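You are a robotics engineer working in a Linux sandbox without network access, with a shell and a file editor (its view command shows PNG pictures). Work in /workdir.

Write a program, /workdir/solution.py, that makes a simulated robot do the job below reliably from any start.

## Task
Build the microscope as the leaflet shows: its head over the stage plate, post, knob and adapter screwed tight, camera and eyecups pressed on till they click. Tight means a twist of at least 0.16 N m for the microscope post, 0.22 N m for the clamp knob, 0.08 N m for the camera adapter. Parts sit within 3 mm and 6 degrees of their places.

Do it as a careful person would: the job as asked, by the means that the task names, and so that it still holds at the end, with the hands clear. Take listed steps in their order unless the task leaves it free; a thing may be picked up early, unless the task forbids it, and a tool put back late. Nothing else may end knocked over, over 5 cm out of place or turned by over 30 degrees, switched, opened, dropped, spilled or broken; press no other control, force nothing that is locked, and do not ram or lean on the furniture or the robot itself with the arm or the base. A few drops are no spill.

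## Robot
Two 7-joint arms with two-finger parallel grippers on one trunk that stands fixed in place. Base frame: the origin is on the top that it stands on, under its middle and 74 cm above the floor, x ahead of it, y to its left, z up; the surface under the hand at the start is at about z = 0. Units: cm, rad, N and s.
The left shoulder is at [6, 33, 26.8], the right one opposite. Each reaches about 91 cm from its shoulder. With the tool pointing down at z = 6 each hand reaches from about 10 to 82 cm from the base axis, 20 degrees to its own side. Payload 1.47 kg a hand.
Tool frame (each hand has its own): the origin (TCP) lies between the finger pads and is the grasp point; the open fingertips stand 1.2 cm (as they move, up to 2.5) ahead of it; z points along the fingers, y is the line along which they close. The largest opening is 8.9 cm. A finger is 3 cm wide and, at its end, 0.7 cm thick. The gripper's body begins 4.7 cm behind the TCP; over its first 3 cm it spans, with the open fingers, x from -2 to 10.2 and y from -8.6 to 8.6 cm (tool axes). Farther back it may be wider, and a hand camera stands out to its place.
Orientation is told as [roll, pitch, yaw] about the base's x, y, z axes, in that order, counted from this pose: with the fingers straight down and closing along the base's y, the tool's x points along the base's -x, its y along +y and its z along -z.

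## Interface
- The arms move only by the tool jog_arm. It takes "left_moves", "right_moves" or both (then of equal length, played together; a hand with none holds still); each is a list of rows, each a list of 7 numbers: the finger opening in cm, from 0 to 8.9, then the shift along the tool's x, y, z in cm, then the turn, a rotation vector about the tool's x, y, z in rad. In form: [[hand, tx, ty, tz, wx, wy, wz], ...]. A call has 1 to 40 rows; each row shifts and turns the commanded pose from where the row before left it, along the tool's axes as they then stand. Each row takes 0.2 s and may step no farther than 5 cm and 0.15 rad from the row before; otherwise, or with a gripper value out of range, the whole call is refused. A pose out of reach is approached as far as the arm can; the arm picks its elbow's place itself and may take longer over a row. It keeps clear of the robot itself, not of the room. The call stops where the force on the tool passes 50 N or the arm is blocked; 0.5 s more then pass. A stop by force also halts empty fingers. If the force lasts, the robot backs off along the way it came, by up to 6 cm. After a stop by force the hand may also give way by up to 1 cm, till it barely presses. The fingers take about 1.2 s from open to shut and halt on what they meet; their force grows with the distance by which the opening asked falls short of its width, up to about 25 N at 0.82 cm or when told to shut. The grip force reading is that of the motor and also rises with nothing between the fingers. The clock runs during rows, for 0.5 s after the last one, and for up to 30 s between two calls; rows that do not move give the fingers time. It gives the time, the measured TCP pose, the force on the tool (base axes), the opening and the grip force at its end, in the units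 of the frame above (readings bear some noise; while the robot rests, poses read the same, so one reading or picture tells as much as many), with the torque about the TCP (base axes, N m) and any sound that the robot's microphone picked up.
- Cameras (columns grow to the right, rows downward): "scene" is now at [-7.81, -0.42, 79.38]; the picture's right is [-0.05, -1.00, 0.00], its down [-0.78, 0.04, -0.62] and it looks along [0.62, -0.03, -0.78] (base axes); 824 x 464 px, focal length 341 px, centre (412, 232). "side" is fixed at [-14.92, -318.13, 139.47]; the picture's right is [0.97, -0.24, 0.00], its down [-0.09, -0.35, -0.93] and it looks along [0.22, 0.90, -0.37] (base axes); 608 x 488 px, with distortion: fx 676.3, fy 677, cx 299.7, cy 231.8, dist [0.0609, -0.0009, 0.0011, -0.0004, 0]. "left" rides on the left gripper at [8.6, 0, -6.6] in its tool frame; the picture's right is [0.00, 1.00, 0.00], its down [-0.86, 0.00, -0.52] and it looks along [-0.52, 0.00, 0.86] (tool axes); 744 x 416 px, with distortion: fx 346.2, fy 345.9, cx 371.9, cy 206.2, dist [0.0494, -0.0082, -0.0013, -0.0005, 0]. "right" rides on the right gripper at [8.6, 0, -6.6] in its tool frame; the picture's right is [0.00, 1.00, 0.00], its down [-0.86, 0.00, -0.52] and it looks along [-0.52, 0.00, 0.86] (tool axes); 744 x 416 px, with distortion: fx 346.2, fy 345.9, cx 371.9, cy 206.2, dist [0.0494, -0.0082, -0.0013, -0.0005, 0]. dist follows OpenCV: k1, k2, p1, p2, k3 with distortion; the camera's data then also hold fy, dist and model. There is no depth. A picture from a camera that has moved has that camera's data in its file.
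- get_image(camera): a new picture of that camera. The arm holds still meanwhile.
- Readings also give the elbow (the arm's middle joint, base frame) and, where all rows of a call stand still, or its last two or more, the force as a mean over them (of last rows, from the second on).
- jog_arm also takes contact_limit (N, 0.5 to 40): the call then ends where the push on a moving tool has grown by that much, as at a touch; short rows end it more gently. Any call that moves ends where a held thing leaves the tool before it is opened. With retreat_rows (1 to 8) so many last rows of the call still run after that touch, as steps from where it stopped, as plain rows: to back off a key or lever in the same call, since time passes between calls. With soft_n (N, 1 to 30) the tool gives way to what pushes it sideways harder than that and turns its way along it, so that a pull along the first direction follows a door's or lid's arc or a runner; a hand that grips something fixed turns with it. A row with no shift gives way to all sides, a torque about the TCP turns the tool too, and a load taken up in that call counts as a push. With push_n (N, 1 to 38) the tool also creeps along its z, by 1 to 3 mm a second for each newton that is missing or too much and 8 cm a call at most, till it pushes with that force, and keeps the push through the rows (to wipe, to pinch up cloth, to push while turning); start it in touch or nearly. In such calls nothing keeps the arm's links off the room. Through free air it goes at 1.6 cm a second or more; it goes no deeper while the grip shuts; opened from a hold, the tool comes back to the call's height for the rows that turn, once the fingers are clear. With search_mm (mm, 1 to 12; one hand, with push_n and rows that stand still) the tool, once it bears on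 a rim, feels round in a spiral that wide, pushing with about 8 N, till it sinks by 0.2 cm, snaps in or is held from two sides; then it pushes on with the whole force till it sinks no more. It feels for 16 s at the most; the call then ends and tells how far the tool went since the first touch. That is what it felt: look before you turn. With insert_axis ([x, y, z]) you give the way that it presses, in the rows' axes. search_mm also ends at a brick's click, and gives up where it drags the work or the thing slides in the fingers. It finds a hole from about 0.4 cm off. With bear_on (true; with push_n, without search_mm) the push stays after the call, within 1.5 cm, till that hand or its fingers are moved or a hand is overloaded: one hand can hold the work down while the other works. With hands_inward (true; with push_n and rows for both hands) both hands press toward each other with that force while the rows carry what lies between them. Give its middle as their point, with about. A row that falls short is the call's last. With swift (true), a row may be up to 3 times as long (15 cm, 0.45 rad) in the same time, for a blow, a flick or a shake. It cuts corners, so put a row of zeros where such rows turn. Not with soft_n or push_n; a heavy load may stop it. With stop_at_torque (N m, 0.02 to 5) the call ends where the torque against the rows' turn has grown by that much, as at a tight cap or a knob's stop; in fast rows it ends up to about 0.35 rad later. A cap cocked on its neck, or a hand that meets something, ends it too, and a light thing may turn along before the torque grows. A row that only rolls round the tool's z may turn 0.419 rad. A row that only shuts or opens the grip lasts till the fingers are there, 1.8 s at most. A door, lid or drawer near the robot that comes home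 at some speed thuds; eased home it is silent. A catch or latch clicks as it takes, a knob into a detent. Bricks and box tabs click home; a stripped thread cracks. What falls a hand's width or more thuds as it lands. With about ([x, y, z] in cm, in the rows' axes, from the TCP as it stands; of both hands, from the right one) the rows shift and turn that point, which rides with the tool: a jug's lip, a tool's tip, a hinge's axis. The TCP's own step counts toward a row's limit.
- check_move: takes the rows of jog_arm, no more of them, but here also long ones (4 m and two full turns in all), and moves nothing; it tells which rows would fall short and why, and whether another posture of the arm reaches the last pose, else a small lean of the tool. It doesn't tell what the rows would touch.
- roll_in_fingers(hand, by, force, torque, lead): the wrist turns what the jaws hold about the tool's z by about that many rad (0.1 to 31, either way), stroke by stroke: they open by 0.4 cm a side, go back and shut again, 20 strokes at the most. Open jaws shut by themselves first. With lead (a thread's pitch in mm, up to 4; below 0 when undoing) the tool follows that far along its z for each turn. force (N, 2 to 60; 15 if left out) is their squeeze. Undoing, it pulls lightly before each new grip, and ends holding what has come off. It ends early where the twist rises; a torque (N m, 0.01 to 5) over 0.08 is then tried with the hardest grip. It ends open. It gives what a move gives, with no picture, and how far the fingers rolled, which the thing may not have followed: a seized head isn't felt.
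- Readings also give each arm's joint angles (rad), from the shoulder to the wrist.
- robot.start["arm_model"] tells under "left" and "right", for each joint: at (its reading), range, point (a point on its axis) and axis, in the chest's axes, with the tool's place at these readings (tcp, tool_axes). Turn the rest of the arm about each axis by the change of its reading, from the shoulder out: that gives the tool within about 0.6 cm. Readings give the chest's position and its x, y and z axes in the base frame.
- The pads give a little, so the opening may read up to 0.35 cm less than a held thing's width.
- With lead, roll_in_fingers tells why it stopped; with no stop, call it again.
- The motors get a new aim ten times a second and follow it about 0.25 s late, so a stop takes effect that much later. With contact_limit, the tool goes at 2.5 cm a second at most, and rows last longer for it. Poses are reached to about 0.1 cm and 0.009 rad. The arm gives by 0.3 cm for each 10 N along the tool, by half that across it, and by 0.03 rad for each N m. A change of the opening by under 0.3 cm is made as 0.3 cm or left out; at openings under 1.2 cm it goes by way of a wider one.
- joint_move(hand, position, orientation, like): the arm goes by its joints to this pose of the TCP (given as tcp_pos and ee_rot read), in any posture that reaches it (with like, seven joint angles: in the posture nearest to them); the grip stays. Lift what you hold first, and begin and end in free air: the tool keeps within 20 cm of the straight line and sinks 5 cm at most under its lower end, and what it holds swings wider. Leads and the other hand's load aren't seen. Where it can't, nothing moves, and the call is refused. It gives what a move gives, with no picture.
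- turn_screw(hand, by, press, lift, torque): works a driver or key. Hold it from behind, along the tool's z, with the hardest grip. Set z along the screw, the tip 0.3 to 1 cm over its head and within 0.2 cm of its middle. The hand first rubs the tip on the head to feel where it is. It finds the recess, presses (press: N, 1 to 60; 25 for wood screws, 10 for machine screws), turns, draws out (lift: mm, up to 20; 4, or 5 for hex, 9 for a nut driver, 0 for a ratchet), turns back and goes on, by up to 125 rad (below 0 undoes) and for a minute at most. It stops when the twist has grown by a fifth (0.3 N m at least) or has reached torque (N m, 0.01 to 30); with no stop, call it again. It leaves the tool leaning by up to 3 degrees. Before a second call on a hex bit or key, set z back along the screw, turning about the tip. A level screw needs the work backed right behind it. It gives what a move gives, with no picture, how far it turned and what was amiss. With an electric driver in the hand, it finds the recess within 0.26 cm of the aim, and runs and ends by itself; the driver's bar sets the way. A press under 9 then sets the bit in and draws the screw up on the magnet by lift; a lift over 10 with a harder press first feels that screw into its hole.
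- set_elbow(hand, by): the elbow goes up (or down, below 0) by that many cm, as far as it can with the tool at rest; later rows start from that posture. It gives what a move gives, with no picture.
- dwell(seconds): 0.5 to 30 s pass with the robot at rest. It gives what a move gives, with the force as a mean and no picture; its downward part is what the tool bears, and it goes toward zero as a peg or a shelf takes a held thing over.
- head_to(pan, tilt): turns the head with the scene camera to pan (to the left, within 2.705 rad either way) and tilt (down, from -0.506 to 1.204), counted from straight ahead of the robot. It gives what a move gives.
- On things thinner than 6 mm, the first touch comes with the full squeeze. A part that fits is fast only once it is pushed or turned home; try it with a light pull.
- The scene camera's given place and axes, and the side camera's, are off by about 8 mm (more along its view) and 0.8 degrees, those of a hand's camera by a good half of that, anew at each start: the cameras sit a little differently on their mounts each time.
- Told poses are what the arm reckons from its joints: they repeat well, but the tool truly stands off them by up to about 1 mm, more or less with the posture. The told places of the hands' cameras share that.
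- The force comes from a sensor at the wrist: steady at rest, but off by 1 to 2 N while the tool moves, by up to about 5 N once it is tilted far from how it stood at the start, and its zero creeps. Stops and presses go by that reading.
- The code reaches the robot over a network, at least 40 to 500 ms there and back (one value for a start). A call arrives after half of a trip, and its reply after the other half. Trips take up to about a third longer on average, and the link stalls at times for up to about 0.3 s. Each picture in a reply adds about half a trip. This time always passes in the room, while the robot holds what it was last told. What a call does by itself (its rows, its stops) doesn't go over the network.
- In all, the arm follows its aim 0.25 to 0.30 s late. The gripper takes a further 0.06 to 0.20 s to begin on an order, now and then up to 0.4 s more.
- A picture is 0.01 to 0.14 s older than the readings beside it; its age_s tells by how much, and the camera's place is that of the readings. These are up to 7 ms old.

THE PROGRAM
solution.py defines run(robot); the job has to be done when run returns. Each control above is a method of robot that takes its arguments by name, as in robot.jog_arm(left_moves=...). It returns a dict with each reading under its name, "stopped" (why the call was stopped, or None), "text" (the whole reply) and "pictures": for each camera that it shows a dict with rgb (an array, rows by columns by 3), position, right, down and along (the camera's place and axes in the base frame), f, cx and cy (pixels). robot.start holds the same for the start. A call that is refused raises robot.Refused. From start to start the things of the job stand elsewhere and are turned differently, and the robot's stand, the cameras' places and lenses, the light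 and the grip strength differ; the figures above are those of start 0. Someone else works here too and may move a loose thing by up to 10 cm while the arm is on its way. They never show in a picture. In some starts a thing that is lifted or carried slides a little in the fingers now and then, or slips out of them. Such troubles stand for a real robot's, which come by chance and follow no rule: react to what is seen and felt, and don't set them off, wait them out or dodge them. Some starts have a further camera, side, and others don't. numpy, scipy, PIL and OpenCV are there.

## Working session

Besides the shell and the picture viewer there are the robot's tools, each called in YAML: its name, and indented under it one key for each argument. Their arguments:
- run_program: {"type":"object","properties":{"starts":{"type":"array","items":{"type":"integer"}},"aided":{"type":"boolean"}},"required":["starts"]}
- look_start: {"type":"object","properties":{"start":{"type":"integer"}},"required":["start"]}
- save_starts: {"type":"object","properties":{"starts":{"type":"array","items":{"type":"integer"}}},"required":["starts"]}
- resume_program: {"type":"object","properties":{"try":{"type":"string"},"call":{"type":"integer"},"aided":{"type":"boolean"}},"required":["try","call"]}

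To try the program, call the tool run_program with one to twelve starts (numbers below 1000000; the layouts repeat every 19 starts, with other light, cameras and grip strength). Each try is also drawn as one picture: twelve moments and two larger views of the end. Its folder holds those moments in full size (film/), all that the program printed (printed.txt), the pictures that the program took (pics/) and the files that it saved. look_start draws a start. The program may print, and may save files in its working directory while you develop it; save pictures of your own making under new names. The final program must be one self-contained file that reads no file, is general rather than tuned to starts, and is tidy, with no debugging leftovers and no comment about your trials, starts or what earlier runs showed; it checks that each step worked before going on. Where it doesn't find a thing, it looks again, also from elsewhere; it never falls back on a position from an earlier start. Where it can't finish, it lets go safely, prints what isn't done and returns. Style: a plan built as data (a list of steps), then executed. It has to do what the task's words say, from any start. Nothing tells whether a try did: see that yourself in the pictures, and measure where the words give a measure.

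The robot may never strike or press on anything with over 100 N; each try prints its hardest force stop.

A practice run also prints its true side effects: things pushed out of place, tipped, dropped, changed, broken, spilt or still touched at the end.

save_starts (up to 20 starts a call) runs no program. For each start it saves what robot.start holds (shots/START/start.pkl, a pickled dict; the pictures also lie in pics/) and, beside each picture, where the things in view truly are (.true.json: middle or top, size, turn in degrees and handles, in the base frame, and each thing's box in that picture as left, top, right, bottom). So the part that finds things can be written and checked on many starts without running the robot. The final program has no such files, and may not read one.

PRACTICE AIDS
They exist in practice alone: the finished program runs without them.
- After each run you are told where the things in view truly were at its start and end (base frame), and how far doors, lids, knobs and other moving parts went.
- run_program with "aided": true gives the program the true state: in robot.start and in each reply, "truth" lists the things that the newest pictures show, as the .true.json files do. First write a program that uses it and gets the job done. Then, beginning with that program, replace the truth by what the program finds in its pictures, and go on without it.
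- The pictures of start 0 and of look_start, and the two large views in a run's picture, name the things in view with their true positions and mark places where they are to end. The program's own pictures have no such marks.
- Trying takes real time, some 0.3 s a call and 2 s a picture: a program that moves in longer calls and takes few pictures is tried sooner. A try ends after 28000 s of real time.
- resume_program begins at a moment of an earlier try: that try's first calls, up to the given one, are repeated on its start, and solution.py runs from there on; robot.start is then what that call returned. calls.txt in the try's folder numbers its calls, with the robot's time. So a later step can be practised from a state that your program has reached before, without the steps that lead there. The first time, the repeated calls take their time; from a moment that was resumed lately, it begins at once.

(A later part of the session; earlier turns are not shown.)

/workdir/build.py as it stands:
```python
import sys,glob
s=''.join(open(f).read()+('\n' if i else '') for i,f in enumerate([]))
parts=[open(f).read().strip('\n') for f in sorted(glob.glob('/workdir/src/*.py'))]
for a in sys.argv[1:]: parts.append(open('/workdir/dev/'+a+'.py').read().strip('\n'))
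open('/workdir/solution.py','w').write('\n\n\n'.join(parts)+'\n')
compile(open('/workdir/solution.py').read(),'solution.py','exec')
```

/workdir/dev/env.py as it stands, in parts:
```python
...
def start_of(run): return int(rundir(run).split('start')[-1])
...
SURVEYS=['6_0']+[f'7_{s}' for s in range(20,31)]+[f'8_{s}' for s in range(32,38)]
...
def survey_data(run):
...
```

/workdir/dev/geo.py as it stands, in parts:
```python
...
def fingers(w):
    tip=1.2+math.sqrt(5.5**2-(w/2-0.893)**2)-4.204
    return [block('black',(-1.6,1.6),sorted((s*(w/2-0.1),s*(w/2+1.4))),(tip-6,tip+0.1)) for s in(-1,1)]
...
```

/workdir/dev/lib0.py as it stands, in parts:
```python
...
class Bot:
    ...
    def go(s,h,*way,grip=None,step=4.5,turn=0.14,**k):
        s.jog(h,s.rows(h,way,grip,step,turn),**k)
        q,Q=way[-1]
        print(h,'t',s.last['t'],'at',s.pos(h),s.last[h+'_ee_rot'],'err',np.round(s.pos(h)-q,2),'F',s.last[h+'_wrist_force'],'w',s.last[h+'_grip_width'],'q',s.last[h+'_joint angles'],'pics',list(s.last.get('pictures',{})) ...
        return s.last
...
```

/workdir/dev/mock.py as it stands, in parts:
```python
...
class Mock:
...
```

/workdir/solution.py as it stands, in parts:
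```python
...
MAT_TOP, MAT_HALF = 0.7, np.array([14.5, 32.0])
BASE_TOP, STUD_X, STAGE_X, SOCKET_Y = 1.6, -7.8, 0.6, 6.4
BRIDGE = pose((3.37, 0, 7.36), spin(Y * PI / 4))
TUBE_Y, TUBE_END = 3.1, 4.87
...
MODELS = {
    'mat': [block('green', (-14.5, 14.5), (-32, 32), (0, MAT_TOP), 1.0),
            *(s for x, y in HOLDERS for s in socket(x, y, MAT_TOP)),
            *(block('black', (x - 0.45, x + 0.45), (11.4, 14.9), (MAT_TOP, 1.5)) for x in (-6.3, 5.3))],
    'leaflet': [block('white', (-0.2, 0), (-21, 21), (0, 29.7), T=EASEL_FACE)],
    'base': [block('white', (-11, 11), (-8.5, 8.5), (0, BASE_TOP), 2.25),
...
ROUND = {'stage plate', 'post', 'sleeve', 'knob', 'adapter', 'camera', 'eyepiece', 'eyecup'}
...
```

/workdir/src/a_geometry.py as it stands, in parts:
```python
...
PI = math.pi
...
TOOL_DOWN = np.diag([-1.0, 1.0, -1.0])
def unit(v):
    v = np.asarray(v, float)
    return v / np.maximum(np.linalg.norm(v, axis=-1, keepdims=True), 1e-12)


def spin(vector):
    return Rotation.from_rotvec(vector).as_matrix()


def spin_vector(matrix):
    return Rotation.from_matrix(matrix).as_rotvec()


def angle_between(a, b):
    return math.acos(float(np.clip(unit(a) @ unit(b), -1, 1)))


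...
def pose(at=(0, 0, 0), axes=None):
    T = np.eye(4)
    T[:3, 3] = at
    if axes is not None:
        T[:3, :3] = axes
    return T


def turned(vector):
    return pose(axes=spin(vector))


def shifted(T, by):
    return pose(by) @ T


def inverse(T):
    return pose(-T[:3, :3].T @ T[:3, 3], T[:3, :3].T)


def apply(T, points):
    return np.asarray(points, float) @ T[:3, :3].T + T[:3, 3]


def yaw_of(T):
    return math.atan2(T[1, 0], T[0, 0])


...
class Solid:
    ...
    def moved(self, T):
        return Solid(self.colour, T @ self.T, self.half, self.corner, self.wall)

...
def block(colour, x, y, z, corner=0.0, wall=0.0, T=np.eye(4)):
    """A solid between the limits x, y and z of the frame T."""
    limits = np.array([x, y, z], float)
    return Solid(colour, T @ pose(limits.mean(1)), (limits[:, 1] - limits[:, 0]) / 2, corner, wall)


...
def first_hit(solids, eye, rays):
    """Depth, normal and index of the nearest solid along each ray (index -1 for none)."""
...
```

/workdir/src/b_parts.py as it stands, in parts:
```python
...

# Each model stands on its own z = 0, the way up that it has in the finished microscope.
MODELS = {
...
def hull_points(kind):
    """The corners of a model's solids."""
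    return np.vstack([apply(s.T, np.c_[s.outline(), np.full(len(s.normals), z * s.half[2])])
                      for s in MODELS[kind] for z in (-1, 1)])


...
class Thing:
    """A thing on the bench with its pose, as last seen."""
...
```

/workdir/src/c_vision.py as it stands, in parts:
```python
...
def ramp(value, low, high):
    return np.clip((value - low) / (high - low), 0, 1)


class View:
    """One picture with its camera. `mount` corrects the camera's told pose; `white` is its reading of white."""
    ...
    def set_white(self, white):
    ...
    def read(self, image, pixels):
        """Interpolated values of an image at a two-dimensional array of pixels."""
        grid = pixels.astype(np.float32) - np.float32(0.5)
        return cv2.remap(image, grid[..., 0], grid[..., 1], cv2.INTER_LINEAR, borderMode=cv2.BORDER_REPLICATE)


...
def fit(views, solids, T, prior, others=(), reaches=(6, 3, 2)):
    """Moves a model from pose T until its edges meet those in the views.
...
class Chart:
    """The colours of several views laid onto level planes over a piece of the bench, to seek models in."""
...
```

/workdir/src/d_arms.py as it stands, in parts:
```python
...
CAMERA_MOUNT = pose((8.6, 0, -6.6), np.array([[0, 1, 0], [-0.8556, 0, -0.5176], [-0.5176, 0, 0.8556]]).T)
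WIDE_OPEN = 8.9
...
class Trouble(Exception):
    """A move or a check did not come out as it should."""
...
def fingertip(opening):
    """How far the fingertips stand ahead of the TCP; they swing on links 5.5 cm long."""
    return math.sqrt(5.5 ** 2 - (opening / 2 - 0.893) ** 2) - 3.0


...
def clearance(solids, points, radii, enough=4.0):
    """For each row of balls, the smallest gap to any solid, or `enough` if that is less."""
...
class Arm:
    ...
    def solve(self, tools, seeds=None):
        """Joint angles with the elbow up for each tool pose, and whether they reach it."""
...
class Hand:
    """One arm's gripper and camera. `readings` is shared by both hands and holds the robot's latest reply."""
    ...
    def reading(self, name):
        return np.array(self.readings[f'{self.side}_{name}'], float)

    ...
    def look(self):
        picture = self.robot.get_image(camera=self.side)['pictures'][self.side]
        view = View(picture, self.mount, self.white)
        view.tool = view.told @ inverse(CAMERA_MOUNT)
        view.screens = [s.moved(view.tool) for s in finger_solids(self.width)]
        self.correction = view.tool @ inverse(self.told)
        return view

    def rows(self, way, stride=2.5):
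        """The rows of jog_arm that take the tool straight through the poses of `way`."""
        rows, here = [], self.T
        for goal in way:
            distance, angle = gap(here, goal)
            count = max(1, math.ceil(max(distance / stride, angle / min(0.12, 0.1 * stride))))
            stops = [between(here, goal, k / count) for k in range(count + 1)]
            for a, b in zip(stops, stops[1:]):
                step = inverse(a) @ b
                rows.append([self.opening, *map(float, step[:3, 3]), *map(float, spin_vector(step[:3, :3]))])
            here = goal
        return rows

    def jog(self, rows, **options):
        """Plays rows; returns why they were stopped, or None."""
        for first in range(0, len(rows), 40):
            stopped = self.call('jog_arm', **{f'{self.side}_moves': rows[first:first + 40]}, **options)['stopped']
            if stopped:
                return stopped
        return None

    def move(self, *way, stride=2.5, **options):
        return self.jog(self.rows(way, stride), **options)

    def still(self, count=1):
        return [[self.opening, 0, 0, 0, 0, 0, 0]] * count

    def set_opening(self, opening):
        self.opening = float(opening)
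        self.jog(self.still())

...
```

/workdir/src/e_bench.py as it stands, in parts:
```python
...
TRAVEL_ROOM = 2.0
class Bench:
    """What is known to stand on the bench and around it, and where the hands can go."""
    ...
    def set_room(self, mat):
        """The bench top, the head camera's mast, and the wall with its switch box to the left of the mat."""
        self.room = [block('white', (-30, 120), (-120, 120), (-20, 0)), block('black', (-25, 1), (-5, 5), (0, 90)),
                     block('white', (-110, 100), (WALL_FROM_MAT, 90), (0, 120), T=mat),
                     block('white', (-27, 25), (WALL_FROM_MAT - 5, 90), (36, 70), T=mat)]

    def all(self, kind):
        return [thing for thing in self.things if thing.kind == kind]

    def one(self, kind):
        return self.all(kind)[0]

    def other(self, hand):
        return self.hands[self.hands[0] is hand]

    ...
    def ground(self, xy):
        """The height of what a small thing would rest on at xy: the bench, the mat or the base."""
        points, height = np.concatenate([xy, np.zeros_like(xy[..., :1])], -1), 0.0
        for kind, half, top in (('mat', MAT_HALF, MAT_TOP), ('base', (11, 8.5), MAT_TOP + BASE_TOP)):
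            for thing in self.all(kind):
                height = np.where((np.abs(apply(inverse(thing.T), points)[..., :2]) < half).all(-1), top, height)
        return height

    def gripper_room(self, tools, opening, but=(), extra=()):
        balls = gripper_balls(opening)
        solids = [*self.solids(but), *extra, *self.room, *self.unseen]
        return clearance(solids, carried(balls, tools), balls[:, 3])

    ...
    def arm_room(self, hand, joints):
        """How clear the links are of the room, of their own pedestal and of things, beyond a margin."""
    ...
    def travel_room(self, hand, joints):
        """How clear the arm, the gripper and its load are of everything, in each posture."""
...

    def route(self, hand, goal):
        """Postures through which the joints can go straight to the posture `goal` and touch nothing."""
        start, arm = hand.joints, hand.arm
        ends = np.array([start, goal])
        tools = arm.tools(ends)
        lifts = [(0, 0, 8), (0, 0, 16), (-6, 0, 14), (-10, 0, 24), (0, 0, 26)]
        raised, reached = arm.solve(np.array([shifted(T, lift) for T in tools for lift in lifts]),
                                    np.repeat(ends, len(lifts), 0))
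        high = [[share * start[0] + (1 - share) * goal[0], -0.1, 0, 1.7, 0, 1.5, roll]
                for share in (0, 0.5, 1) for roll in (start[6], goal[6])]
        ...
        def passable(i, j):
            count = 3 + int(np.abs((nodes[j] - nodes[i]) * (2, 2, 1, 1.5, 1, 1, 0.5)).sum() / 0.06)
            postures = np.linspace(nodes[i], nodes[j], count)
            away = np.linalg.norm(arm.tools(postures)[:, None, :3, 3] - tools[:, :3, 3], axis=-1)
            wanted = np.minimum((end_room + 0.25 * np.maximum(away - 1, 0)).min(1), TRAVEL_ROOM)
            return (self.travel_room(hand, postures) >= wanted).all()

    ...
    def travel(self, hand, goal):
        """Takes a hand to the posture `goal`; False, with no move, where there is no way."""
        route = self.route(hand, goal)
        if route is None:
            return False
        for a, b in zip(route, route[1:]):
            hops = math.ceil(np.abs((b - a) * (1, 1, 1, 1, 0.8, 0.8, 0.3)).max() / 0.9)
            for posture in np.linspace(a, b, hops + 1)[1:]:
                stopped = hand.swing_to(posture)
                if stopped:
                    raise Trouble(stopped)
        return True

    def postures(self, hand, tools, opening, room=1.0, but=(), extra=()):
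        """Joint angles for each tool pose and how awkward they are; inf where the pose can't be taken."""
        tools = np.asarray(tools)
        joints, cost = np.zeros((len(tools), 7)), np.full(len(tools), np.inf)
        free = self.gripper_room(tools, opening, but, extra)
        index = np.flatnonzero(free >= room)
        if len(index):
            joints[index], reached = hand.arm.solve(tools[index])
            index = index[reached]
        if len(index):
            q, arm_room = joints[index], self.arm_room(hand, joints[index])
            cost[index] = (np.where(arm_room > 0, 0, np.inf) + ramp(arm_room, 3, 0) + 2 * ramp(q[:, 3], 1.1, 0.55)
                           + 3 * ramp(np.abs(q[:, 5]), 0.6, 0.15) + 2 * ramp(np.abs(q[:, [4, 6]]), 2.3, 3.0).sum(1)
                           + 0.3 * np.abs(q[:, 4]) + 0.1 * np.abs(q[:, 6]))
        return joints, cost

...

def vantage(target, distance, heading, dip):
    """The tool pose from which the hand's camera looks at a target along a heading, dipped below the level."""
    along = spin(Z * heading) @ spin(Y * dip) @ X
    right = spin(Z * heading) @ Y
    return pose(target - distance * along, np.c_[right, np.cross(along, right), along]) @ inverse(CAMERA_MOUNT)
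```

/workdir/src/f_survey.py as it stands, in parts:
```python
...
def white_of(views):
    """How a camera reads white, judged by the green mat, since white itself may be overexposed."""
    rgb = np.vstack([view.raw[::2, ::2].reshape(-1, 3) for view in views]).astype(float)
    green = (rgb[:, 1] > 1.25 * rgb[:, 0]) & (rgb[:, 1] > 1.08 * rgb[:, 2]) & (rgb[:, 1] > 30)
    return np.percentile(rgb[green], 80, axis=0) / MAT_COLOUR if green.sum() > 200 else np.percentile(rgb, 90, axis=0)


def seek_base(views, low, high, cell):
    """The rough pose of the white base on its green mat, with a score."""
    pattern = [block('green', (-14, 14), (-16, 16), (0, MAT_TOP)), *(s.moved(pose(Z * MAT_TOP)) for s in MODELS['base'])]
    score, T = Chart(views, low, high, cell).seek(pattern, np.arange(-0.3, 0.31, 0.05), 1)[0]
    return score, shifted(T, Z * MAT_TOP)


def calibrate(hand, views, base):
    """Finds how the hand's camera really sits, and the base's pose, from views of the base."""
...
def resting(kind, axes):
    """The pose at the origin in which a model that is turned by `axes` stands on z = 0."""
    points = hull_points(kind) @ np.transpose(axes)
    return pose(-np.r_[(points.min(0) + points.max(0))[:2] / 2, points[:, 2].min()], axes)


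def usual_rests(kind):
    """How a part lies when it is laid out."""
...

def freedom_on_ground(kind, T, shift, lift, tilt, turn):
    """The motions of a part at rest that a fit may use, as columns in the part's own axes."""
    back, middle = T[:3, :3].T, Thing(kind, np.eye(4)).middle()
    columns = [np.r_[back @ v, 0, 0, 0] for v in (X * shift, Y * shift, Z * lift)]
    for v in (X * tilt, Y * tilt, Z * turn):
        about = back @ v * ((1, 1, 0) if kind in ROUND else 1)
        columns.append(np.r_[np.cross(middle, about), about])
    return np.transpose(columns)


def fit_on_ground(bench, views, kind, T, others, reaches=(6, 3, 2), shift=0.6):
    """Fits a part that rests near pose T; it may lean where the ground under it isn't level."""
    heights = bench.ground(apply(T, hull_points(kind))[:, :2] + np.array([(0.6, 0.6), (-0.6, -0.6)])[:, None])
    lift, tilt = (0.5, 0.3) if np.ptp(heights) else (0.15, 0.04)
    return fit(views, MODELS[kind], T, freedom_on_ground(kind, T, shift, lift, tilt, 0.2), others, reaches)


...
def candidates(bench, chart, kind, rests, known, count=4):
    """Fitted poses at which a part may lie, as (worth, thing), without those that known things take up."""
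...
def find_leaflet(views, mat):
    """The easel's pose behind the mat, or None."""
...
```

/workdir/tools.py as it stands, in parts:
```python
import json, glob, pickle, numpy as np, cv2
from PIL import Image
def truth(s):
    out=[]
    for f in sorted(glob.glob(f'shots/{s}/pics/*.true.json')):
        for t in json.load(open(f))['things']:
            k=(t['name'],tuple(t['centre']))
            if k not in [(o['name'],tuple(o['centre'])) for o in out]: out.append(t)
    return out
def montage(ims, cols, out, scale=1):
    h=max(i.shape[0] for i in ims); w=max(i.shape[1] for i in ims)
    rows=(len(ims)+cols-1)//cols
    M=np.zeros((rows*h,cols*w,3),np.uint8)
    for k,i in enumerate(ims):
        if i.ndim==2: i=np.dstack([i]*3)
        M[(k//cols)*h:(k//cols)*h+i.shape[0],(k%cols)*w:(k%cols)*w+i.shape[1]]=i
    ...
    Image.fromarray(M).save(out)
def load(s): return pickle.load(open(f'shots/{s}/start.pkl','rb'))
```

```bash
cd /workdir && python3 - <<'E'
p='src/e_bench.py'; s=open(p).read()
old=s[s.index("    def postures(self"):s.index("def vantage")]
new='''    def postures(self, hand, tools, seeds=None):
        """Joint angles for each tool pose and how awkward they are; inf where the arm can't take the pose."""
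        q, reached = hand.arm.solve(tools, seeds)
        room = self.arm_room(hand, q)
        cost = (ramp(room, 3, 0) + 2 * ramp(q[:, 3], 1.1, 0.55) + 3 * ramp(np.abs(q[:, 5]), 0.6, 0.15)
                + 2 * ramp(np.abs(q[:, [4, 6]]), 2.3, 3.0).sum(1) + 0.3 * np.abs(q[:, 4]) + 0.1 * np.abs(q[:, 6]))
        return q, np.where(reached & (room > 0), cost, np.inf)

    def go_to_any(self, hand, tools, costs=0.0):
        """Takes a hand to the handiest of several tool poses; returns its index, or None if none can be reached."""
        tools = np.asarray(tools)
        joints, cost = self.postures(hand, tools)
        cost = cost + costs + 0.25 * np.abs(joints - hand.joints).sum(1)
        cost[self.travel_room(hand, joints) < TRAVEL_ROOM] = np.inf
        for index in np.argsort(cost)[:6]:
            if np.isfinite(cost[index]) and self.travel(hand, joints[index]):
                return index
        return None

    def park(self, hand):
        """Takes a hand up and out to its own side, unless it is there."""
        place = np.array([33.0, min(42.0, self.one('mat').T[1, 3] + 38) if hand.outward > 0 else -50.0, 42.0])
        if np.linalg.norm(hand.T[:3, 3] - place) > 3:
            tools = [pose(place, spin(Z * yaw) @ TOOL_DOWN) for yaw in np.arange(8) * PI / 4]
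            if self.go_to_any(hand, tools) is None:
                raise Trouble(f'the {hand.side} hand finds no way aside')


'''
s=s.replace(old,new)
s=s.replace("    def route(self, hand, goal):\n        \"\"\"Postures through which the joints can go straight to the posture `goal` and touch nothing.\"\"\"","    def route(self, hand, goal, gain):\n        \"\"\"Postures through which the joints can go straight to the posture `goal` and touch nothing.\n\n        Where an end is tight, the room must grow by `gain` for each cm away from it.\n        \"\"\"")
s=s.replace("end_room + 0.25 * np.maximum","end_room + gain * np.maximum")
s=s.replace("""        route = self.route(hand, goal)
        if route is None:
            return False
""","""        routes = (self.route(hand, goal, gain) for gain in (0.25, 0.03))
        route = next((route for route in routes if route is not None), None)
        if route is None:
            return False
""")
open(p,'w').write(s)
E
cat > src/g_grips.py <<'E'

# ---------------------------------------------------------------- grips

SPREAD = 1.4
APPROACH = 7.0
LIFT = 5.0


@dataclass(frozen=True, eq=False)
class Grip:
    """The tool's pose in a part's frame, the part's width there, and how little the grip is liked."""
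    T: np.ndarray
    width: float
    cost: float

    @property
    def axial(self):
        return self.T[2, 2] < -0.999


def pinch(width, lean, corner, x, z, cost=0.0, closing=0.0):
    """The two grips, camera ahead and behind, whose fingers lean from the part's axis by `lean`.

    The point of the fingertips' edge that is `corner` off its middle (above 0: the upper side) lies at x and z.
    The fingers close along the part's y, turned by `closing` about its axis.
    """
    T = turned(Z * closing) @ pose((x, 0, z), spin(Y * lean) @ TOOL_DOWN) @ pose((-corner, 0, -fingertip(width)))
    return [Grip(T @ turned(Z * flip), width, cost) for flip in (0, PI)]


def upright_pinches(width, tip, low, leans, liked=0.0):
    """Grips on a round part from straight above, tips at height `tip`, and leaning, their low corner at `low`."""
    return [pinch(width, 0, 0, 0, tip, liked)[0],
            *(grip for lean in leans for grip in pinch(width, lean, -1.5, max(0.25, 1.4 - 1.7 * lean), low, 0.3 + lean))]


GRIPS = {
    'stage plate': [pinch(5.8, 0, 0, 0, 0.38)[0], *pinch(5.8, 0.2, -1.5, 1.2, 0.12, 2.0)],
    'lamp': [grip for closing in (-PI / 2, PI / 2)
             for lean, corner, z in ((0.5, 1.5, 2.5), (0.65, 1.5, 2.8), (0.8, 1.5, 3.1), (0.95, 1.5, 3.3),
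                                     (PI / 2, 1.5, 3.3), (1.9, -1.5, 0.6), (2.2, -1.5, 0.9))
             for grip in pinch(1.17, lean, corner, -0.42, z, 1.5 * abs(min(lean, 1.4) - 0.8), closing)],
    'post': [pinch(2.49, 0, 0, 0, 13.6)[0],
             *(grip for lean in (0.75, 0.9, 1.05, 1.2) for deep, cost in ((1.4, 0), (1.05, 1.0))
               for grip in pinch(2.49, lean, 1.5, -deep, 10.5, cost + abs(lean - 0.9)))],
    'sleeve': [pinch(3.34, 0, 0, 0, 8.0, 1.0)[0],
               *(grip for lean in (0.65, 0.8, 1.0, 1.2)
                 for grip in pinch(3.34, lean, 0, -1.3 * math.sin(lean), 8.6 - 1.3 * math.cos(lean), lean))],
    'focus arm': [grip for lean in (0, -0.3, 0.3, -0.6, 0.6)
                  for grip in pinch(7.26, lean, 0, 3.25 - 1.5 * math.sin(lean), 3.3 - 1.5 * math.cos(lean), 2 * abs(lean))],
    'knob': upright_pinches(3.56, 0.4, 0.15, (0.25, 0.5, 0.8)),
    'head': [grip for lean in (0, -0.25, -0.5) for grip in pinch(5.8, lean, 0, -0.6, 5.4, 2 * abs(lean))],
    'adapter': upright_pinches(3.4, 0.6, 0.3, (0.25, 0.5, 0.8)),
    'camera': upright_pinches(3.94, 0.7, 0.4, (0.25, 0.5, 0.8)),
    'eyepiece': upright_pinches(3.08, 2.1, 2.0, (0.5, 0.65, 0.8, 0.95, 1.1), 1.0),
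    'eyecup': upright_pinches(3.44, 0.2, 0.15, (0.5, 0.65, 0.8, 0.95, 1.1), 1.0),
}


def alike(kind, T):
    """The poses in which a part looks the same as at T."""
    return np.array([T @ turned(Z * yaw) for yaw in (np.arange(24) * PI / 12 if kind in ROUND else [0.0])])


def backed(tools, distance):
    return tools @ pose((0, 0, -distance))


@dataclass
class Access:
    """For each of several tool poses: its cost, and the postures short of it with open and with shut fingers."""
    cost: np.ndarray
    open_joints: np.ndarray
    shut_joints: np.ndarray


def access(bench, hands, tools, width, lead, but):
    """How each hand gets at tool poses: with open fingers along the tool, and with a part along the vector `lead`."""
    def least_room(poses, opening):
        return bench.gripper_room(np.concatenate(poses), opening, but).reshape(len(poses), -1).min(0)

    opening, shares = min(width + SPREAD, WIDE_OPEN), np.linspace(0, 1, 3 + int(np.linalg.norm(lead) / 2.5))
    index = np.flatnonzero(least_room([tools], width) > -0.06)
    results = [Access(np.full(len(tools), np.inf), *np.zeros((2, len(tools), 7))) for _ in hands]
    if len(index):
        opened = least_room([backed(tools[index], d) for d in (0, 1, 2.2, 3.6, 5.2, APPROACH)], opening)
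        shut = least_room([shifted(tools[index], share * lead) for share in shares], width)
        ends = np.minimum(least_room([backed(tools[index], APPROACH)], opening),
                          least_room([shifted(tools[index], lead)], width))
        free = (opened > 0.05) & (shut > -0.06) & (ends > 0.7)
        index, tight = index[free], (1.5 * ramp(opened, 0.8, 0.05) + 2 * ramp(shut, 0.1, -0.06) + ramp(ends, 2, 0.7))[free]
    for hand, result in zip(hands, results) if len(index) else ():
        joints, cost = bench.postures(hand, tools[index])
        result.open_joints[index], open_cost = bench.postures(hand, backed(tools[index], APPROACH), joints)
        result.shut_joints[index], shut_cost = bench.postures(hand, shifted(tools[index], lead), joints)
        result.cost[index] = tight + np.max([cost, open_cost, shut_cost], 0)
    return results


def grip_costs(bench, thing, poses, lead, grips):
    """The cost of holding a part at each of the poses, as an array over grips, hands and poses."""
    variants = np.concatenate([alike(thing.kind, T) for T in poses])
    costs = [[result.cost for result in access(bench, bench.hands, variants @ grip.T, grip.width, lead, [thing])]
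             for grip in grips]
    costs = np.reshape(costs, (len(grips), 2, len(poses), -1)).min(-1)
    return costs + np.array([grip.cost / 2 for grip in grips])[:, None, None]


def free_spots(bench, thing):
    """Level places with room around them where a part can be put down for a new grip, the best first."""
    mat = bench.one('mat').T
    spots = apply(mat, [(x, y, 0) for x in np.arange(-12, 13, 2.0) for y in np.arange(-44, 45, 2.0)])[:, :2]
    reach = np.linalg.norm(np.ptp(hull_points(thing.kind), axis=0)) / 2
    around = spots[:, None] + (reach + 0.3) * np.array([(1, 1), (1, -1), (-1, 1), (-1, -1)])
    spots = np.c_[spots, bench.ground(spots)][np.ptp(bench.ground(around), axis=1) == 0]
    solids = bench.solids([thing, bench.one('mat'), bench.one('base')]) + bench.one('base').solids()[1:]
    room = clearance(solids, (spots + 1.5 * Z)[:, None], np.array([reach]), 7.0)
    worth = np.where(room > 1.5, room - 0.1 * np.abs(spots[:, 1]) - 0.1 * np.abs(spots[:, 0] - 48), -np.inf)
    while np.isfinite(worth).any():
        best = spots[worth.argmax()]
        worth[np.linalg.norm(spots - best, axis=1) < 7] = -np.inf
        yield best
E
cat > src/h_plan.py <<'E'

# ---------------------------------------------------------------- the plan


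@dataclass(frozen=True, eq=False)
class Step:
    """A part goes to the pose `seat` in the frame of its host, the last `depth` cm of the way along its own axis."""
    name: str
    kind: str
    host: str
    seat: np.ndarray
    depth: float
    join: str
    torque: float = 0.0


SIDES = (('left', 1), ('right', -1))
PLAN = [
    Step('stage plate', 'stage plate', 'base', pose((STAGE_X, 0, BASE_TOP)), 0.3, 'rest'),
    *(Step(f'{side} lamp', 'lamp', 'base', pose((STAGE_X, s * SOCKET_Y, BASE_TOP), spin(-s * Z * PI / 2)), 1.4, 'push')
      for side, s in SIDES),
    Step('post', 'post', 'base', pose((STUD_X, 0, BASE_TOP)), 1.15, 'screw', 0.16),
    Step('sleeve', 'sleeve', 'post', pose(), 18.05, 'rest'),
    Step('focus arm', 'focus arm', 'post', pose((0, 0, 11.0)), 7.05, 'rest'),
    Step('clamp knob', 'knob', 'post', pose((0, 0, 17.0)), 1.05, 'screw', 0.22),
    Step('head', 'head', 'focus arm', pose((8.42, 0, -2.2)), 4.0, 'rest'),
    Step('camera adapter', 'adapter', 'head', pose((0, 0, 8.8)), 0.8, 'screw', 0.08),
    Step('camera', 'camera', 'camera adapter', pose((0, 0, 2.9)), 0.88, 'click'),
    *(Step(f'{side} eyepiece', 'eyepiece', 'head', BRIDGE @ pose((0, s * TUBE_Y, TUBE_END - 1.8)), 1.8, 'rest')
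      for side, s in SIDES),
    *(Step(f'{side} eyecup', 'eyecup', f'{side} eyepiece', pose((0, 0, 4.37)), 0.63, 'click') for side, s in SIDES),
]
E
cat > dev/t8.py <<'E'
from env import *
import time
exec(open('dev/mock.py').read())
def world(s):
    r=Mock(load(s)); readings=dict(r.start); hands=[Hand(r,h,readings) for h in('left','right')]; bench=Bench(hands)
    run=[x for x in SURVEYS if start_of(x)%19==s]
    f=f'dev/world{s}.pkl'
    if not os.path.exists(f):
        if not run: return None
        hs,views,base,tr=survey_data(run[0]); V=views['left']+views['right']
        mat=shifted(pose(base[:3,3],spin(Z*yaw_of(base))),-Z*MAT_TOP); bench.things=[Thing('mat',mat)]
        ch=Chart(V,mat[:2,3]+(-30,-42),mat[:2,3]+(25,50),0.25,bench.ground)
        known=[Thing('base',base,True),Thing('leaflet',find_leaflet(V,mat)),Thing('fixtures',mat)]
        for kind in ['head','focus arm','sleeve','post','camera','knob','stage plate','eyepiece','eyepiece','adapter','lamp','lamp','eyecup','eyecup']:
            known.append(candidates(bench,ch,kind,usual_rests(kind),known)[0][1])
        pickle.dump([(t.kind,t.T) for t in bench.things+known],open(f,'wb'))
    bench.things=[Thing(k,T,k=='base') for k,T in pickle.load(open(f,'rb'))]; bench.set_room(bench.one('mat').T)
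    return bench
if __name__=='__main__':
  for s in map(int,sys.argv[1:]) if sys.argv[1:] else range(19):
    bench=world(s)
    if not bench: continue
    t0=time.time(); done={'base':bench.one('base')}; line=''
    for step in PLAN:
        goal=done[step.host].T@step.seat; lead=goal[:3,2]*(step.depth+1.5); grips=GRIPS[step.kind]; best=None
        for th in bench.all(step.kind):
            if th.built: continue
            A=grip_costs(bench,th,[th.T],Z*LIFT,grips)[...,0]; C=grip_costs(bench,th,[goal],lead,grips)[...,0]
            if step.join=='screw' and step.kind!='post': C[[not g.axial for g in grips]]=np.inf
            c=A+C; g,h=np.unravel_index(c.argmin(),c.shape)
            if best is None or c[g,h]<best[0]: best=(c[g,h],th,g,h,A.min(),C.min())
        c,th,g,h,a,cc=best
        line+=f"{step.kind[:4]}:"+(f"{'LR'[h]}{np.degrees(np.arccos(-grips[g].T[2,2])):.0f}/{c:.1f} " if np.isfinite(c) else f"--({a:.1f},{cc:.1f}) ")
        th.T=goal; th.built=True; done[step.name]=th
    print(s,line,'%.0fs'%(time.time()-t0),flush=True)
E
python3 dev/t8.py
```

```text
0 stag:L0/2.7 lamp:--(inf,2.2) lamp:--(1.3,0.8) post:R69/2.9 slee:R37/1.0 focu:L0/0.2 knob:L0/0.8 head:R0/1.3 adap:R0/0.6 came:L0/1.4 eyep:R46/2.2 eyep:R37/2.2 eyec:L54/2.3 eyec:L54/2.7  37s
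1 stag:L0/3.7 lamp:--(2.9,0.7) lamp:--(1.6,1.2) post:R69/1.9 slee:L37/1.0 focu:L0/1.1 knob:--(2.2,0.0) head:L0/0.1 adap:L0/1.5 came:L0/0.8 eyep:L37/2.0 eyep:R46/2.4 eyec:L54/2.3 eyec:R54/3.5  38s
2 stag:L0/1.7 lamp:--(2.3,1.1) lamp:--(inf,1.4) post:R69/2.3 slee:R37/1.2 focu:--(inf,0.1) knob:L0/2.0 head:R0/0.3 adap:L0/0.4 came:L0/1.0 eyep:L46/2.0 eyep:R46/2.2 eyec:L46/2.7 eyec:R46/3.0  38s
3 stag:--(2.9,1.3) lamp:--(1.8,1.1) lamp:--(inf,1.4) post:R69/1.9 slee:R37/1.1 focu:R17/1.4 knob:L0/0.4 head:L0/0.1 adap:L0/1.3 came:R14/1.7 eyep:L46/2.0 eyep:L46/2.4 eyec:L54/2.4 eyec:L63/2.8  37s
4 stag:L0/2.7 lamp:--(1.7,1.1) lamp:L54/4.5 post:R69/1.7 slee:R37/1.1 focu:--(inf,0.1) knob:L0/0.9 head:R0/0.1 adap:L0/1.2 came:L0/0.2 eyep:L46/2.1 eyep:L46/2.5 eyec:L46/2.4 eyec:R46/2.5  38s
5 stag:R0/1.3 lamp:--(1.7,1.6) lamp:--(inf,1.1) post:R52/3.1 slee:R37/1.0 focu:L0/0.2 knob:L0/1.6 head:R0/1.2 adap:R0/1.1 came:L14/1.1 eyep:R46/1.6 eyep:R37/2.0 eyec:R46/2.5 eyec:R46/2.5  39s
6 stag:L0/3.8 lamp:L29/3.1 lamp:--(inf,1.4) post:R69/1.9 slee:R37/1.1 focu:L0/0.2 knob:L0/0.7 head:R0/0.3 adap:L0/0.4 came:L0/0.1 eyep:L46/2.0 eyep:R46/2.0 eyec:L46/1.9 eyec:L46/2.4  40s
7 stag:L0/2.6 lamp:--(1.8,1.1) lamp:--(inf,1.4) post:R69/1.6 slee:R37/1.2 focu:L0/0.8 knob:L0/0.7 head:R0/0.2 adap:L0/0.7 came:L0/0.3 eyep:R46/2.0 eyep:L46/2.6 eyec:L54/2.2 eyec:R46/2.6  39s
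8 stag:L0/1.6 lamp:--(1.9,1.6) lamp:R46/6.1 post:R52/2.9 slee:R37/1.0 focu:L0/0.2 knob:L0/1.9 head:R0/0.2 adap:--(1.7,0.2) came:L0/0.5 eyep:R46/2.0 eyep:R37/1.6 eyec:L54/2.6 eyec:R46/2.6  39s
9 stag:--(2.0,1.3) lamp:--(inf,0.7) lamp:--(inf,0.7) post:R69/2.9 slee:R37/1.1 focu:--(inf,0.1) knob:L0/0.7 head:R0/0.1 adap:L0/0.3 came:R0/0.9 eyep:L46/1.6 eyep:L46/1.7 eyec:L37/2.9 eyec:L46/3.3  38s
10 stag:--(2.6,1.3) lamp:--(1.6,1.1) lamp:--(3.9,1.4) post:R69/2.3 slee:R37/1.2 focu:--(inf,0.1) knob:L0/1.5 head:R0/0.7 adap:--(2.9,0.2) came:L0/0.4 eyep:L46/2.1 eyep:L46/2.6 eyec:L54/2.3 eyec:L46/3.1  38s
Still running in the background as job /tmp/bash_jobs.1000/a812541cd667 (pid 2515).
```

```bash
cd /workdir && kill -- -$(cat /tmp/bash_jobs.1000/a812541cd667/pid); cat > src/i_job.py <<'E'

# ---------------------------------------------------------------- doing the job

SEEKING_ORDER = ('head', 'focus arm', 'sleeve', 'post', 'camera', 'knob', 'stage plate', 'eyepiece', 'eyepiece',
                 'adapter', 'lamp', 'lamp', 'eyecup', 'eyecup')
SEEN = 0.2


class Job:
    """Finds the parts, carries them and joins them."""

    def __init__(self, robot):
        readings = dict(robot.start)
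        self.robot = robot
        self.hands = [Hand(robot, side, readings) for side in ('left', 'right')]
        self.bench = Bench(self.hands)
        self.built = {}

    # ---- looking

    def take_turn(self, hand):
        self.bench.park(self.bench.other(hand))

    def look_along(self, hand, target, distance, heading, dip):
        """A view from about the given direction, or None."""
        changes = [(turn, -rise) for turn in (0, 0.3, -0.3, 0.6, -0.6) for rise in (0, 0.1, 0.2)]
        tools = [vantage(target, distance, heading + turn, dip + sink) for turn, sink in changes]
        index = self.bench.go_to_any(hand, tools, np.abs(changes) @ (6, 10))
        return None if index is None else hand.look()

    def look_at(self, hand, thing, earlier=(), distance=20.0):
        """A view of a thing from a free side, unlike the sides that the `earlier` eyes saw it from."""
        middle, others = thing.middle(), self.bench.solids([thing])
        points = apply(thing.T, hull_points(thing.kind)[::9])
        distance += 0.5 * np.linalg.norm(np.ptp(points, axis=0))
        tools = [vantage(middle, distance + farther, heading, dip) for farther in (0, 7)
                 for heading in np.arange(12) * PI / 6 for dip in (0.75, 1.0, 1.25)]
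        costs = []
        for tool in tools:
            eye = (tool @ CAMERA_MOUNT)[:3, 3]
            hidden = first_hit(others, eye, unit(points - eye))[0] < np.linalg.norm(points - eye, axis=1) - 0.5
            alike_view = sum(ramp(angle_between(eye - middle, other - middle), 0.9, 0.2) for other in earlier)
            costs.append(8 * hidden.mean() + 4 * alike_view + 0.2 * np.linalg.norm(eye - middle))
        if self.bench.go_to_any(hand, tools, np.array(costs)) is None:
            raise Trouble(f'the {hand.side} hand finds no view of the {thing.kind}')
        return hand.look()

    def survey(self):
        """Finds the base, calibrates both hand cameras on it, and finds the leaflet and the parts."""
        bench = self.bench
        scene = View(self.robot.start['pictures']['scene'])
        scene.set_white(white_of([scene]))
        base = pose(seek_base([scene], (25, -45), (80, 45), 0.5)[1][:3, 3])
        mat = shifted(base, -Z * MAT_TOP)
        bench.set_room(mat)
        bench.things = [Thing('mat', mat), Thing('base', base, True)]
        bench.unseen = [block('white', (-27, 24), (-42, 48), (0, 13), T=mat),
                        *(s.moved(pose((mat[0, 3] - 25, y, 0))) for y in (-4, 4) for s in MODELS['leaflet'])]
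        views = []
        for hand in sorted(self.hands, key=lambda hand: abs(hand.T[1, 3] - mat[1, 3])):
            self.take_turn(hand)
            side = hand.outward
            own = [self.look_along(hand, apply(mat, 2 * Z), 28, heading, 1.3) for heading in (-side * PI / 2, PI, side * PI / 2)]
            own = [view for view in own if view]
            base, strength = calibrate(hand, own, base)
            if strength < 0.4:
                raise Trouble('the base is not to be seen')
            for x, y, distance, heading, dip in ((0, 24, 38, side * PI / 2, 1.3), (-12, 24, 36, PI, 1.2),
                                                 (0, 26, 38, -side * PI / 2, 1.3), (10, 22, 34, 0, 1.15)):
                own.append(self.look_along(hand, apply(mat, (x, side * y + 2, 0)), distance, heading, dip))
            views += [view for view in own if view]
        base = pose((*base[:2, 3], MAT_TOP), spin(Z * yaw_of(base)))
        mat = shifted(base, -Z * MAT_TOP)
        self.built['base'] = Thing('base', base, True)
        bench.things = [Thing('mat', mat)]
        chart = Chart(views, mat[:2, 3] + (-30, -42), mat[:2, 3] + (25, 50), 0.25, bench.ground)
        known = [self.built['base'], Thing('fixtures', mat), Thing('leaflet', find_leaflet(views, mat))]
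        for kind in SEEKING_ORDER:
            known.append(candidates(bench, chart, kind, usual_rests(kind), known)[0][1])
        bench.things, bench.unseen = bench.things + known, []

    def refit(self, thing, views):
        """Corrects a loose part's pose by close views; returns how well it is seen."""
        others = self.bench.solids([thing])
        T, strength = fit_on_ground(self.bench, views, thing.kind, thing.T, others, (8, 4, 2), 0.4)
        note('refit', thing.kind, (T - thing.T)[:3, 3], 'tilt', T[:3, 2], strength)
        if strength >= SEEN:
            thing.T = T
        return strength

    def refit_microscope(self, views, others=()):
        """Corrects the pose of all that is built so far, as one body."""
        base = self.built['base'].T
        solids = [s.moved(inverse(base)) for thing in self.built.values() for s in thing.solids()]
        loose = self.bench.solids([*self.built.values(), self.bench.one('mat')])
        T, strength = fit(views, solids, base, np.array([0.25, 0.25, 0.1, 0.002, 0.002, 0.01]), [*loose, *others], (5, 3, 2))
        note('microscope', (T - base)[:3, 3], yaw_of(T) - yaw_of(base), strength)
        if strength >= SEEN:
            for thing in self.built.values():
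                thing.T = T @ inverse(base) @ thing.T
        return strength

    def refit_load(self, hand, view):
        """Corrects how the held part sits between the fingers; returns how well it is seen."""
        thing, grip = hand.load, hand.grip
        at, axes = grip[:3, 3], grip[:3, :3].T
        shifts = [np.r_[axis * size, 0, 0, 0] for axis, size in zip(axes, (0.2, 0.1, 0.15))]
        turns = [np.r_[np.cross(at, axis), axis] * size for axis, size in zip(axes, (0.01, 0.04, 0.01))]
        T, strength = fit([view], MODELS[thing.kind], view.tool @ inverse(grip), np.transpose(shifts + turns), (), (12, 6, 3, 2))
        change = inverse(view.tool) @ T @ grip
        note('load', thing.kind, change[:3, 3], spin_vector(change[:3, :3]), strength)
        if strength >= SEEN:
            hand.grip = inverse(T) @ view.tool
        return strength

    # ---- carrying

    def choose_way(self, things, goal, lead, final):
        """Which of the things to take, with which hand and grip, and where to put it down on the way, if anywhere.

        `final` tells which grips may bring it to the goal.
        """
        bench, grips = self.bench, GRIPS[things[0].kind]
        taking = [grip_costs(bench, thing, [thing.T], LIFT * Z, grips)[..., 0] for thing in things]
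        leaving = grip_costs(bench, things[0], [goal], lead, grips)[..., 0]
        leaving[[not final(grip) for grip in grips]] = np.inf
        ways = [(costs + leaving, thing, None) for costs, thing in zip(taking, things)]
        if min(way[0].min() for way in ways) > 5:
            first = int(np.argmin([costs.min() for costs in taking]))
            thing, costs = things[first], taking[first]
            used = np.flatnonzero(np.isfinite(np.minimum(costs, leaving)).any(1))
            for spot, _ in zip(free_spots(bench, thing), range(4)):
                poses = [pose(spot) @ turned(Z * yaw) @ rest for rest in staging_rests(thing.kind)
                         for yaw in ([0.0] if thing.kind in ROUND and rest[2, 2] > 0.9 else np.arange(12) * PI / 6)]
                there = np.full((*costs.shape, len(poses)), np.inf)
                there[used] = grip_costs(bench, thing, poses, LIFT * Z, [grips[i] for i in used])
                total = costs[..., None] + there + (there + leaving[..., None]).min((0, 1))
                best = total.min((0, 1)).argmin()
                ways.append((total[..., best], thing, poses[best]))
                if np.isfinite(total).any():
                    break
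        costs, thing, stop = min(ways, key=lambda way: way[0].min())
        if not np.isfinite(costs.min()):
            raise Trouble(f'there is no way to carry the {thing.kind}')
        grip, hand = np.unravel_index(costs.argmin(), costs.shape)
        note('way', thing.kind, self.hands[hand].side, grip, costs.min(), None if stop is None else stop[:3, 3])
        return thing, self.hands[hand], grips[grip], stop

    def come_near(self, hand, thing, T, grip, width, lead):
        """Takes a hand to where its straight way to a part's pose T begins; returns the variant of T it chose."""
        poses = alike(thing.kind, T)
        [result] = access(self.bench, [hand], poses @ grip, width, lead, [thing])
        joints = result.shut_joints if hand.load else result.open_joints
        cost = result.cost + 0.1 * np.abs(joints - hand.joints).sum(1)
        for index in np.argsort(cost)[:4]:
            if np.isfinite(cost[index]) and self.bench.travel(hand, joints[index]):
                return poses[index]
        raise Trouble(f'the {hand.side} hand finds no way with the {thing.kind}')

    def pick(self, hand, thing, grip, views):
        """Grips a part that the views show."""
        hand.set_opening(min(grip.width + SPREAD, WIDE_OPEN))
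        thing.T = self.come_near(hand, thing, thing.T, grip.T, grip.width, LIFT * Z)
        if self.refit(thing, [*views, hand.look()]) < SEEN:
            raise Trouble(f'the {thing.kind} is not where it was')
        tool = thing.T @ grip.T
        stopped = hand.jog(hand.rows([backed(tool, APPROACH - 1.5)]) + hand.rows([tool], 0.5, backed(tool, APPROACH - 1.5)), contact_limit=6)
        note('descent', stopped, hand.T[:3, 3] - tool[:3, 3])
        hand.set_opening(0)
        note('width', hand.width, hand.reading('wrist_force'))
        if abs(hand.width - grip.width) > 0.5:
            raise Trouble(f'the fingers missed the {thing.kind}')
        hand.load, hand.grip = thing, grip.T

    def lift(self, hand):
        hand.move(shifted(hand.T, LIFT * Z), stride=1.0)

    def release(self, hand):
        thing, width = hand.load, hand.width
        thing.T = hand.T @ inverse(hand.grip)
        hand.load = None
        hand.set_opening(min(width + SPREAD, WIDE_OPEN))
        hand.move(backed(hand.T, APPROACH), stride=1.2)

    def put_down(self, hand, T):
        thing = hand.load
        T = self.come_near(hand, thing, T, hand.grip, hand.width, LIFT * Z)
        self.refit_load(hand, hand.look())
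        hand.move(shifted(T, 0.6 * Z) @ hand.grip, stride=1.0)
        stopped = hand.move(shifted(T, -0.3 * Z) @ hand.grip, stride=0.1, contact_limit=2.5)
        note('put down', stopped, (hand.T @ inverse(hand.grip) - T)[:3, 3], hand.reading('wrist_force'))
        self.release(hand)
        thing.T = T

    def fetch(self, step, goal, lead):
        """Gets the part of a step into a hand, in a grip that can take it to its seat."""
        things = [thing for thing in self.bench.all(step.kind) if not thing.built]
        for _ in range(3):
            thing, hand, grip, stop = self.choose_way(things, goal, lead, lambda grip: grip.axial or step.join != 'screw')
            self.take_turn(hand)
            view = self.look_at(hand, thing, [(backed(thing.T @ grip.T, APPROACH) @ CAMERA_MOUNT)[:3, 3]], 17)
            self.refit(thing, [view])
            self.pick(hand, thing, grip, [view])
            self.lift(hand)
            if stop is None:
                return hand
            self.put_down(hand, stop)
            things = [thing]
        raise Trouble('no grip')

    # ---- joining

    def seat_of(self, step):
        return self.built[step.host].T @ step.seat

    def install(self, step):
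        goal = self.seat_of(step)
        lead = goal[:3, 2] * (step.depth + 1.5)
        hand = self.fetch(step, goal, lead)
        thing = hand.load
        variant = inverse(goal) @ self.come_near(hand, thing, goal, hand.grip, hand.width, lead)
        view = hand.look()
        self.refit_load(hand, view)
        self.refit_microscope([view], [s.moved(view.tool @ inverse(hand.grip)) for s in MODELS[thing.kind]])
        goal = self.seat_of(step) @ variant
        axis = goal[:3, 2]

        def tool(height):
            return shifted(goal, axis * height) @ hand.grip

        def offset():
            return (inverse(goal) @ hand.T @ inverse(hand.grip))[:3, 3]

        checkpoint(self, step.name + ' hover')
        hand.move(tool(step.depth + 0.5), stride=0.5)
        stopped = hand.move(tool(-0.3), stride=0.2 if step.depth < 5 else 0.4, contact_limit=4)
        note('insert', stopped, offset(), hand.reading('wrist_force'))
        along = (hand.T[:3, :3].T @ -axis).tolist()
        if offset()[2] > 0.25 and step.join != 'screw' or step.join in ('click', 'push'):
            hand.jog(hand.still(3), push_n=25 if step.join == 'click' else 10, search_mm=4, insert_axis=along)
            note('search', hand.readings['text'][-300:], offset(), hand.reading('wrist_force'))
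        if step.join == 'screw':
            checkpoint(self, step.name + ' screw')
            for _ in range(3):
                hand.call('roll_in_fingers', hand=hand.side, by=31, force=25, torque=1.4 * step.torque, lead=1.5)
                note('roll', hand.readings['text'][-400:], offset())
                if hand.readings['stopped']:
                    break
        self.release(hand)
        thing.T, thing.built = self.seat_of(step), True
        self.built[step.name] = thing
        views = [self.look_at(hand, thing)]
        views.append(self.look_at(hand, thing, [views[0].eye]))
        self.refit_microscope(views)
        T, strength = fit(views, MODELS[thing.kind], thing.T, freedom_on_ground(thing.kind, thing.T, 0.3, 0.3, 0.05, 0.1),
                          self.bench.solids([thing]))
        change = inverse(thing.T) @ T
        note('seated', step.name, change[:3, 3], spin_vector(change[:3, :3]), strength)
        thing.T = T


def run(robot):
    job = Job(robot)
    job.survey()
    for step in PLAN:
        checkpoint(job, step.name)
        job.install(step)
E
python3 - <<'E'
p='/workdir/src/d_arms.py'; s=open(p).read()
s=s.replace('''    def rows(self, way, stride=2.5):
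        """The rows of jog_arm that take the tool straight through the poses of `way`."""
        rows, here = [], self.T
''','''    def rows(self, way, stride=2.5, here=None):
        """The rows of jog_arm that take the tool straight through the poses of `way`."""
        rows, here = [], self.T if here is None else here
''')
open(p,'w').write(s)
p='/workdir/src/f_survey.py'; s=open(p).read()
s=s.replace('''def freedom_on_ground''','''def staging_rests(kind):
    """How a part may be put down for a new grip."""
    return usual_rests(kind) if kind == 'lamp' else [resting(kind, np.eye(3))]


def freedom_on_ground''')
open(p,'w').write(s)
E
cat > dev/rec.py <<'E'
import pickle as _pickle, time as _time, traceback as _tb
_REC=[None]; _CHECK={}; _NOTES=[]
np.set_printoptions(precision=2,suppress=True,linewidth=200)
def _fmt(a):
    if isinstance(a,(float,np.floating)): return '%.2f'%a
    return str(a).replace('\n',' / ')
def note(*a):
    _NOTES.append('[%d] '%(len(_REC[0].log)-1)+' '.join(_fmt(x) for x in a))
def checkpoint(job,name):
    ix={id(t):i for i,t in enumerate(job.bench.things)}
    _CHECK[name]=dict(call=len(_REC[0].log)-1,things=[(t.kind,t.T.copy(),t.built) for t in job.bench.things],built={k:ix[id(t)] for k,t in job.built.items()},
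        hands=[dict(mount=h.mount,white=h.white,correction=h.correction,opening=h.opening,grip=h.grip,load=ix.get(id(h.load))) for h in job.hands],readings={k:v for k,v in job.hands[0].readings.items() if k!='pictures'})
    note('==',name,'t',job.hands[0].readings['t'])
def restore(robot,state,start):
    class R:
        def __getattr__(s,n): return getattr(robot,n)
    r=R(); r.start=start; job=Job(r); job.hands[0].readings.update(state['readings']); b=job.bench
    b.things=[Thing(*t) for t in state['things']]; job.built={k:b.things[i] for k,i in state['built'].items()}; b.set_room(b.one('mat').T)
    for h,d in zip(job.hands,state['hands']):
        h.__dict__.update(d); h.load=None if d['load'] is None else b.things[d['load']]
    return job
class Recorder:
    """dev only: logs every call for offline replay"""
    def __init__(s, robot):
        s._r=robot; s.start=robot.start; s.Refused=robot.Refused; s.log=[('start',{},s._strip(robot.start))]
    def _strip(s,rep):
        rep=dict(rep)
        if rep.get('pictures'): rep['pictures']={c:{k:v for k,v in p.items() if k!='rgb'} for c,p in rep['pictures'].items()}
        return rep
    def __getattr__(s,name):
        f=getattr(s._r,name)
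        def call(**k):
            try: rep=f(**k)
            except s._r.Refused as e:
                s.log.append((name,k,str(e))); raise
            s.log.append((name,k,s._strip(rep))); return rep
        return call
_run=run
def run(robot):
    r=_REC[0]=Recorder(robot)
    try: _run(r)
    except Exception: note(_tb.format_exc()[-900:]); print(_tb.format_exc()[-300:])
    finally:
        _pickle.dump(r.log,open('log.pkl','wb')); _pickle.dump(_CHECK,open('check.pkl','wb')); open('notes.txt','w').write('\n'.join(_NOTES)+'\n'); print('cpu %.0f'%_time.process_time())
E
python3 build.py rec
```

```text
(no output)
```

run_program:
  starts: [23]

```text
start 23: the program ran to its end; ended at 97 s after 53 calls; force stops 0; side effects: none; picture: runs/009_start23/film.png
truly, at the start (base frame, cm): stage plate middle [45.2, 32.5, 1.1], turned 130.0 degrees; spot lamp middle [56.4, -23.5, 1.5], turned -53.0 degrees; spot lamp middle [65.9, -3.7, 1.5], turned -39.0 degrees; spacer sleeve middle [60.6, -13.8, 6.2], turned 102.0 degrees; focus arm middle [45.9, -13.5, 3.7], turned 90.0 degrees; microscope head middle [45.2, -24.2, 6.6], turned 90.0 degrees; eyepiece middle [41.5, 21.5, 3.2], turned 90.0 degrees; eyepiece middle [48.0, 21.5, 3.2], turned 90.0 degrees; microscope post middle [51.3, 15.2, 2.4], turned 90.0 degrees; clamp knob middle [67.1, 22.1, 1.4], turned 10.0 degrees; eyecup middle [54.7, 21.5, 1.5], turned 90.0 degrees; eyecup middle [61.5, 21.5, 1.5], turned 90.0 degrees; camera adapter middle [68.8, 13.1, 1.9], turned -106.0 degrees; microscope camera middle [53.1, 35.4, 2.3], turned -84.0 degrees; microscope leaflet middle [20.7, 3.4, 13.3], turned 82.0 degrees; microscope base middle [51.5, 2.0, 2.2], turned 90.0 degrees
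truly, at the end (base frame, cm): stage plate middle [52.2, 2.0, 2.7], turned 100.0 degrees; spot lamp middle [56.4, -23.5, 1.5], turned -53.0 degrees; spot lamp middle [65.9, -3.6, 1.5], turned -39.0 degrees; spacer sleeve middle [60.6, -13.8, 6.2], turned 102.0 degrees; focus arm middle [45.9, -13.5, 3.7], turned 90.0 degrees; microscope head middle [45.2, -24.2, 6.6], turned 90.0 degrees; eyepiece middle [41.5, 21.5, 3.2], turned 90.0 degrees; eyepiece middle [48.0, 21.5, 3.2], turned 90.0 degrees; microscope post middle [51.3, 15.2, 2.4], turned 90.0 degrees; clamp knob middle [67.1, 22.1, 1.4], turned 10.0 degrees; eyecup middle [54.7, 21.5, 1.5], turned 90.0 degrees; eyecup middle [61.5, 21.5, 1.5], turned 90.0 degrees; camera adapter middle [68.8, 13.1, 1.9], turned -106.0 degrees; microscope camera middle [53.1, 35.4, 2.3], turned -84.0 degrees; microscope base middle [51.5, 2.0, 2.2], turned 90.0 degrees; work tray middle [51.5, 2.0, 1.1], turned 90.0 degrees
ep.join != 'screw')
                              ~~~~~~~~~~~~~~~^^^^^^^^^^^^^^^^^^^^^^^^^^^^^^^^^^^^^^^^^^^^^^^^^^^^^^^^^^^^^^^^^^^^^
  File "solution.py", line 1365, in choose_way
    raise Trouble(f'there is no way to carry the {thing.kind}')
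<run_path>.Trouble: there is no way to carry the lamp

cpu 17
```

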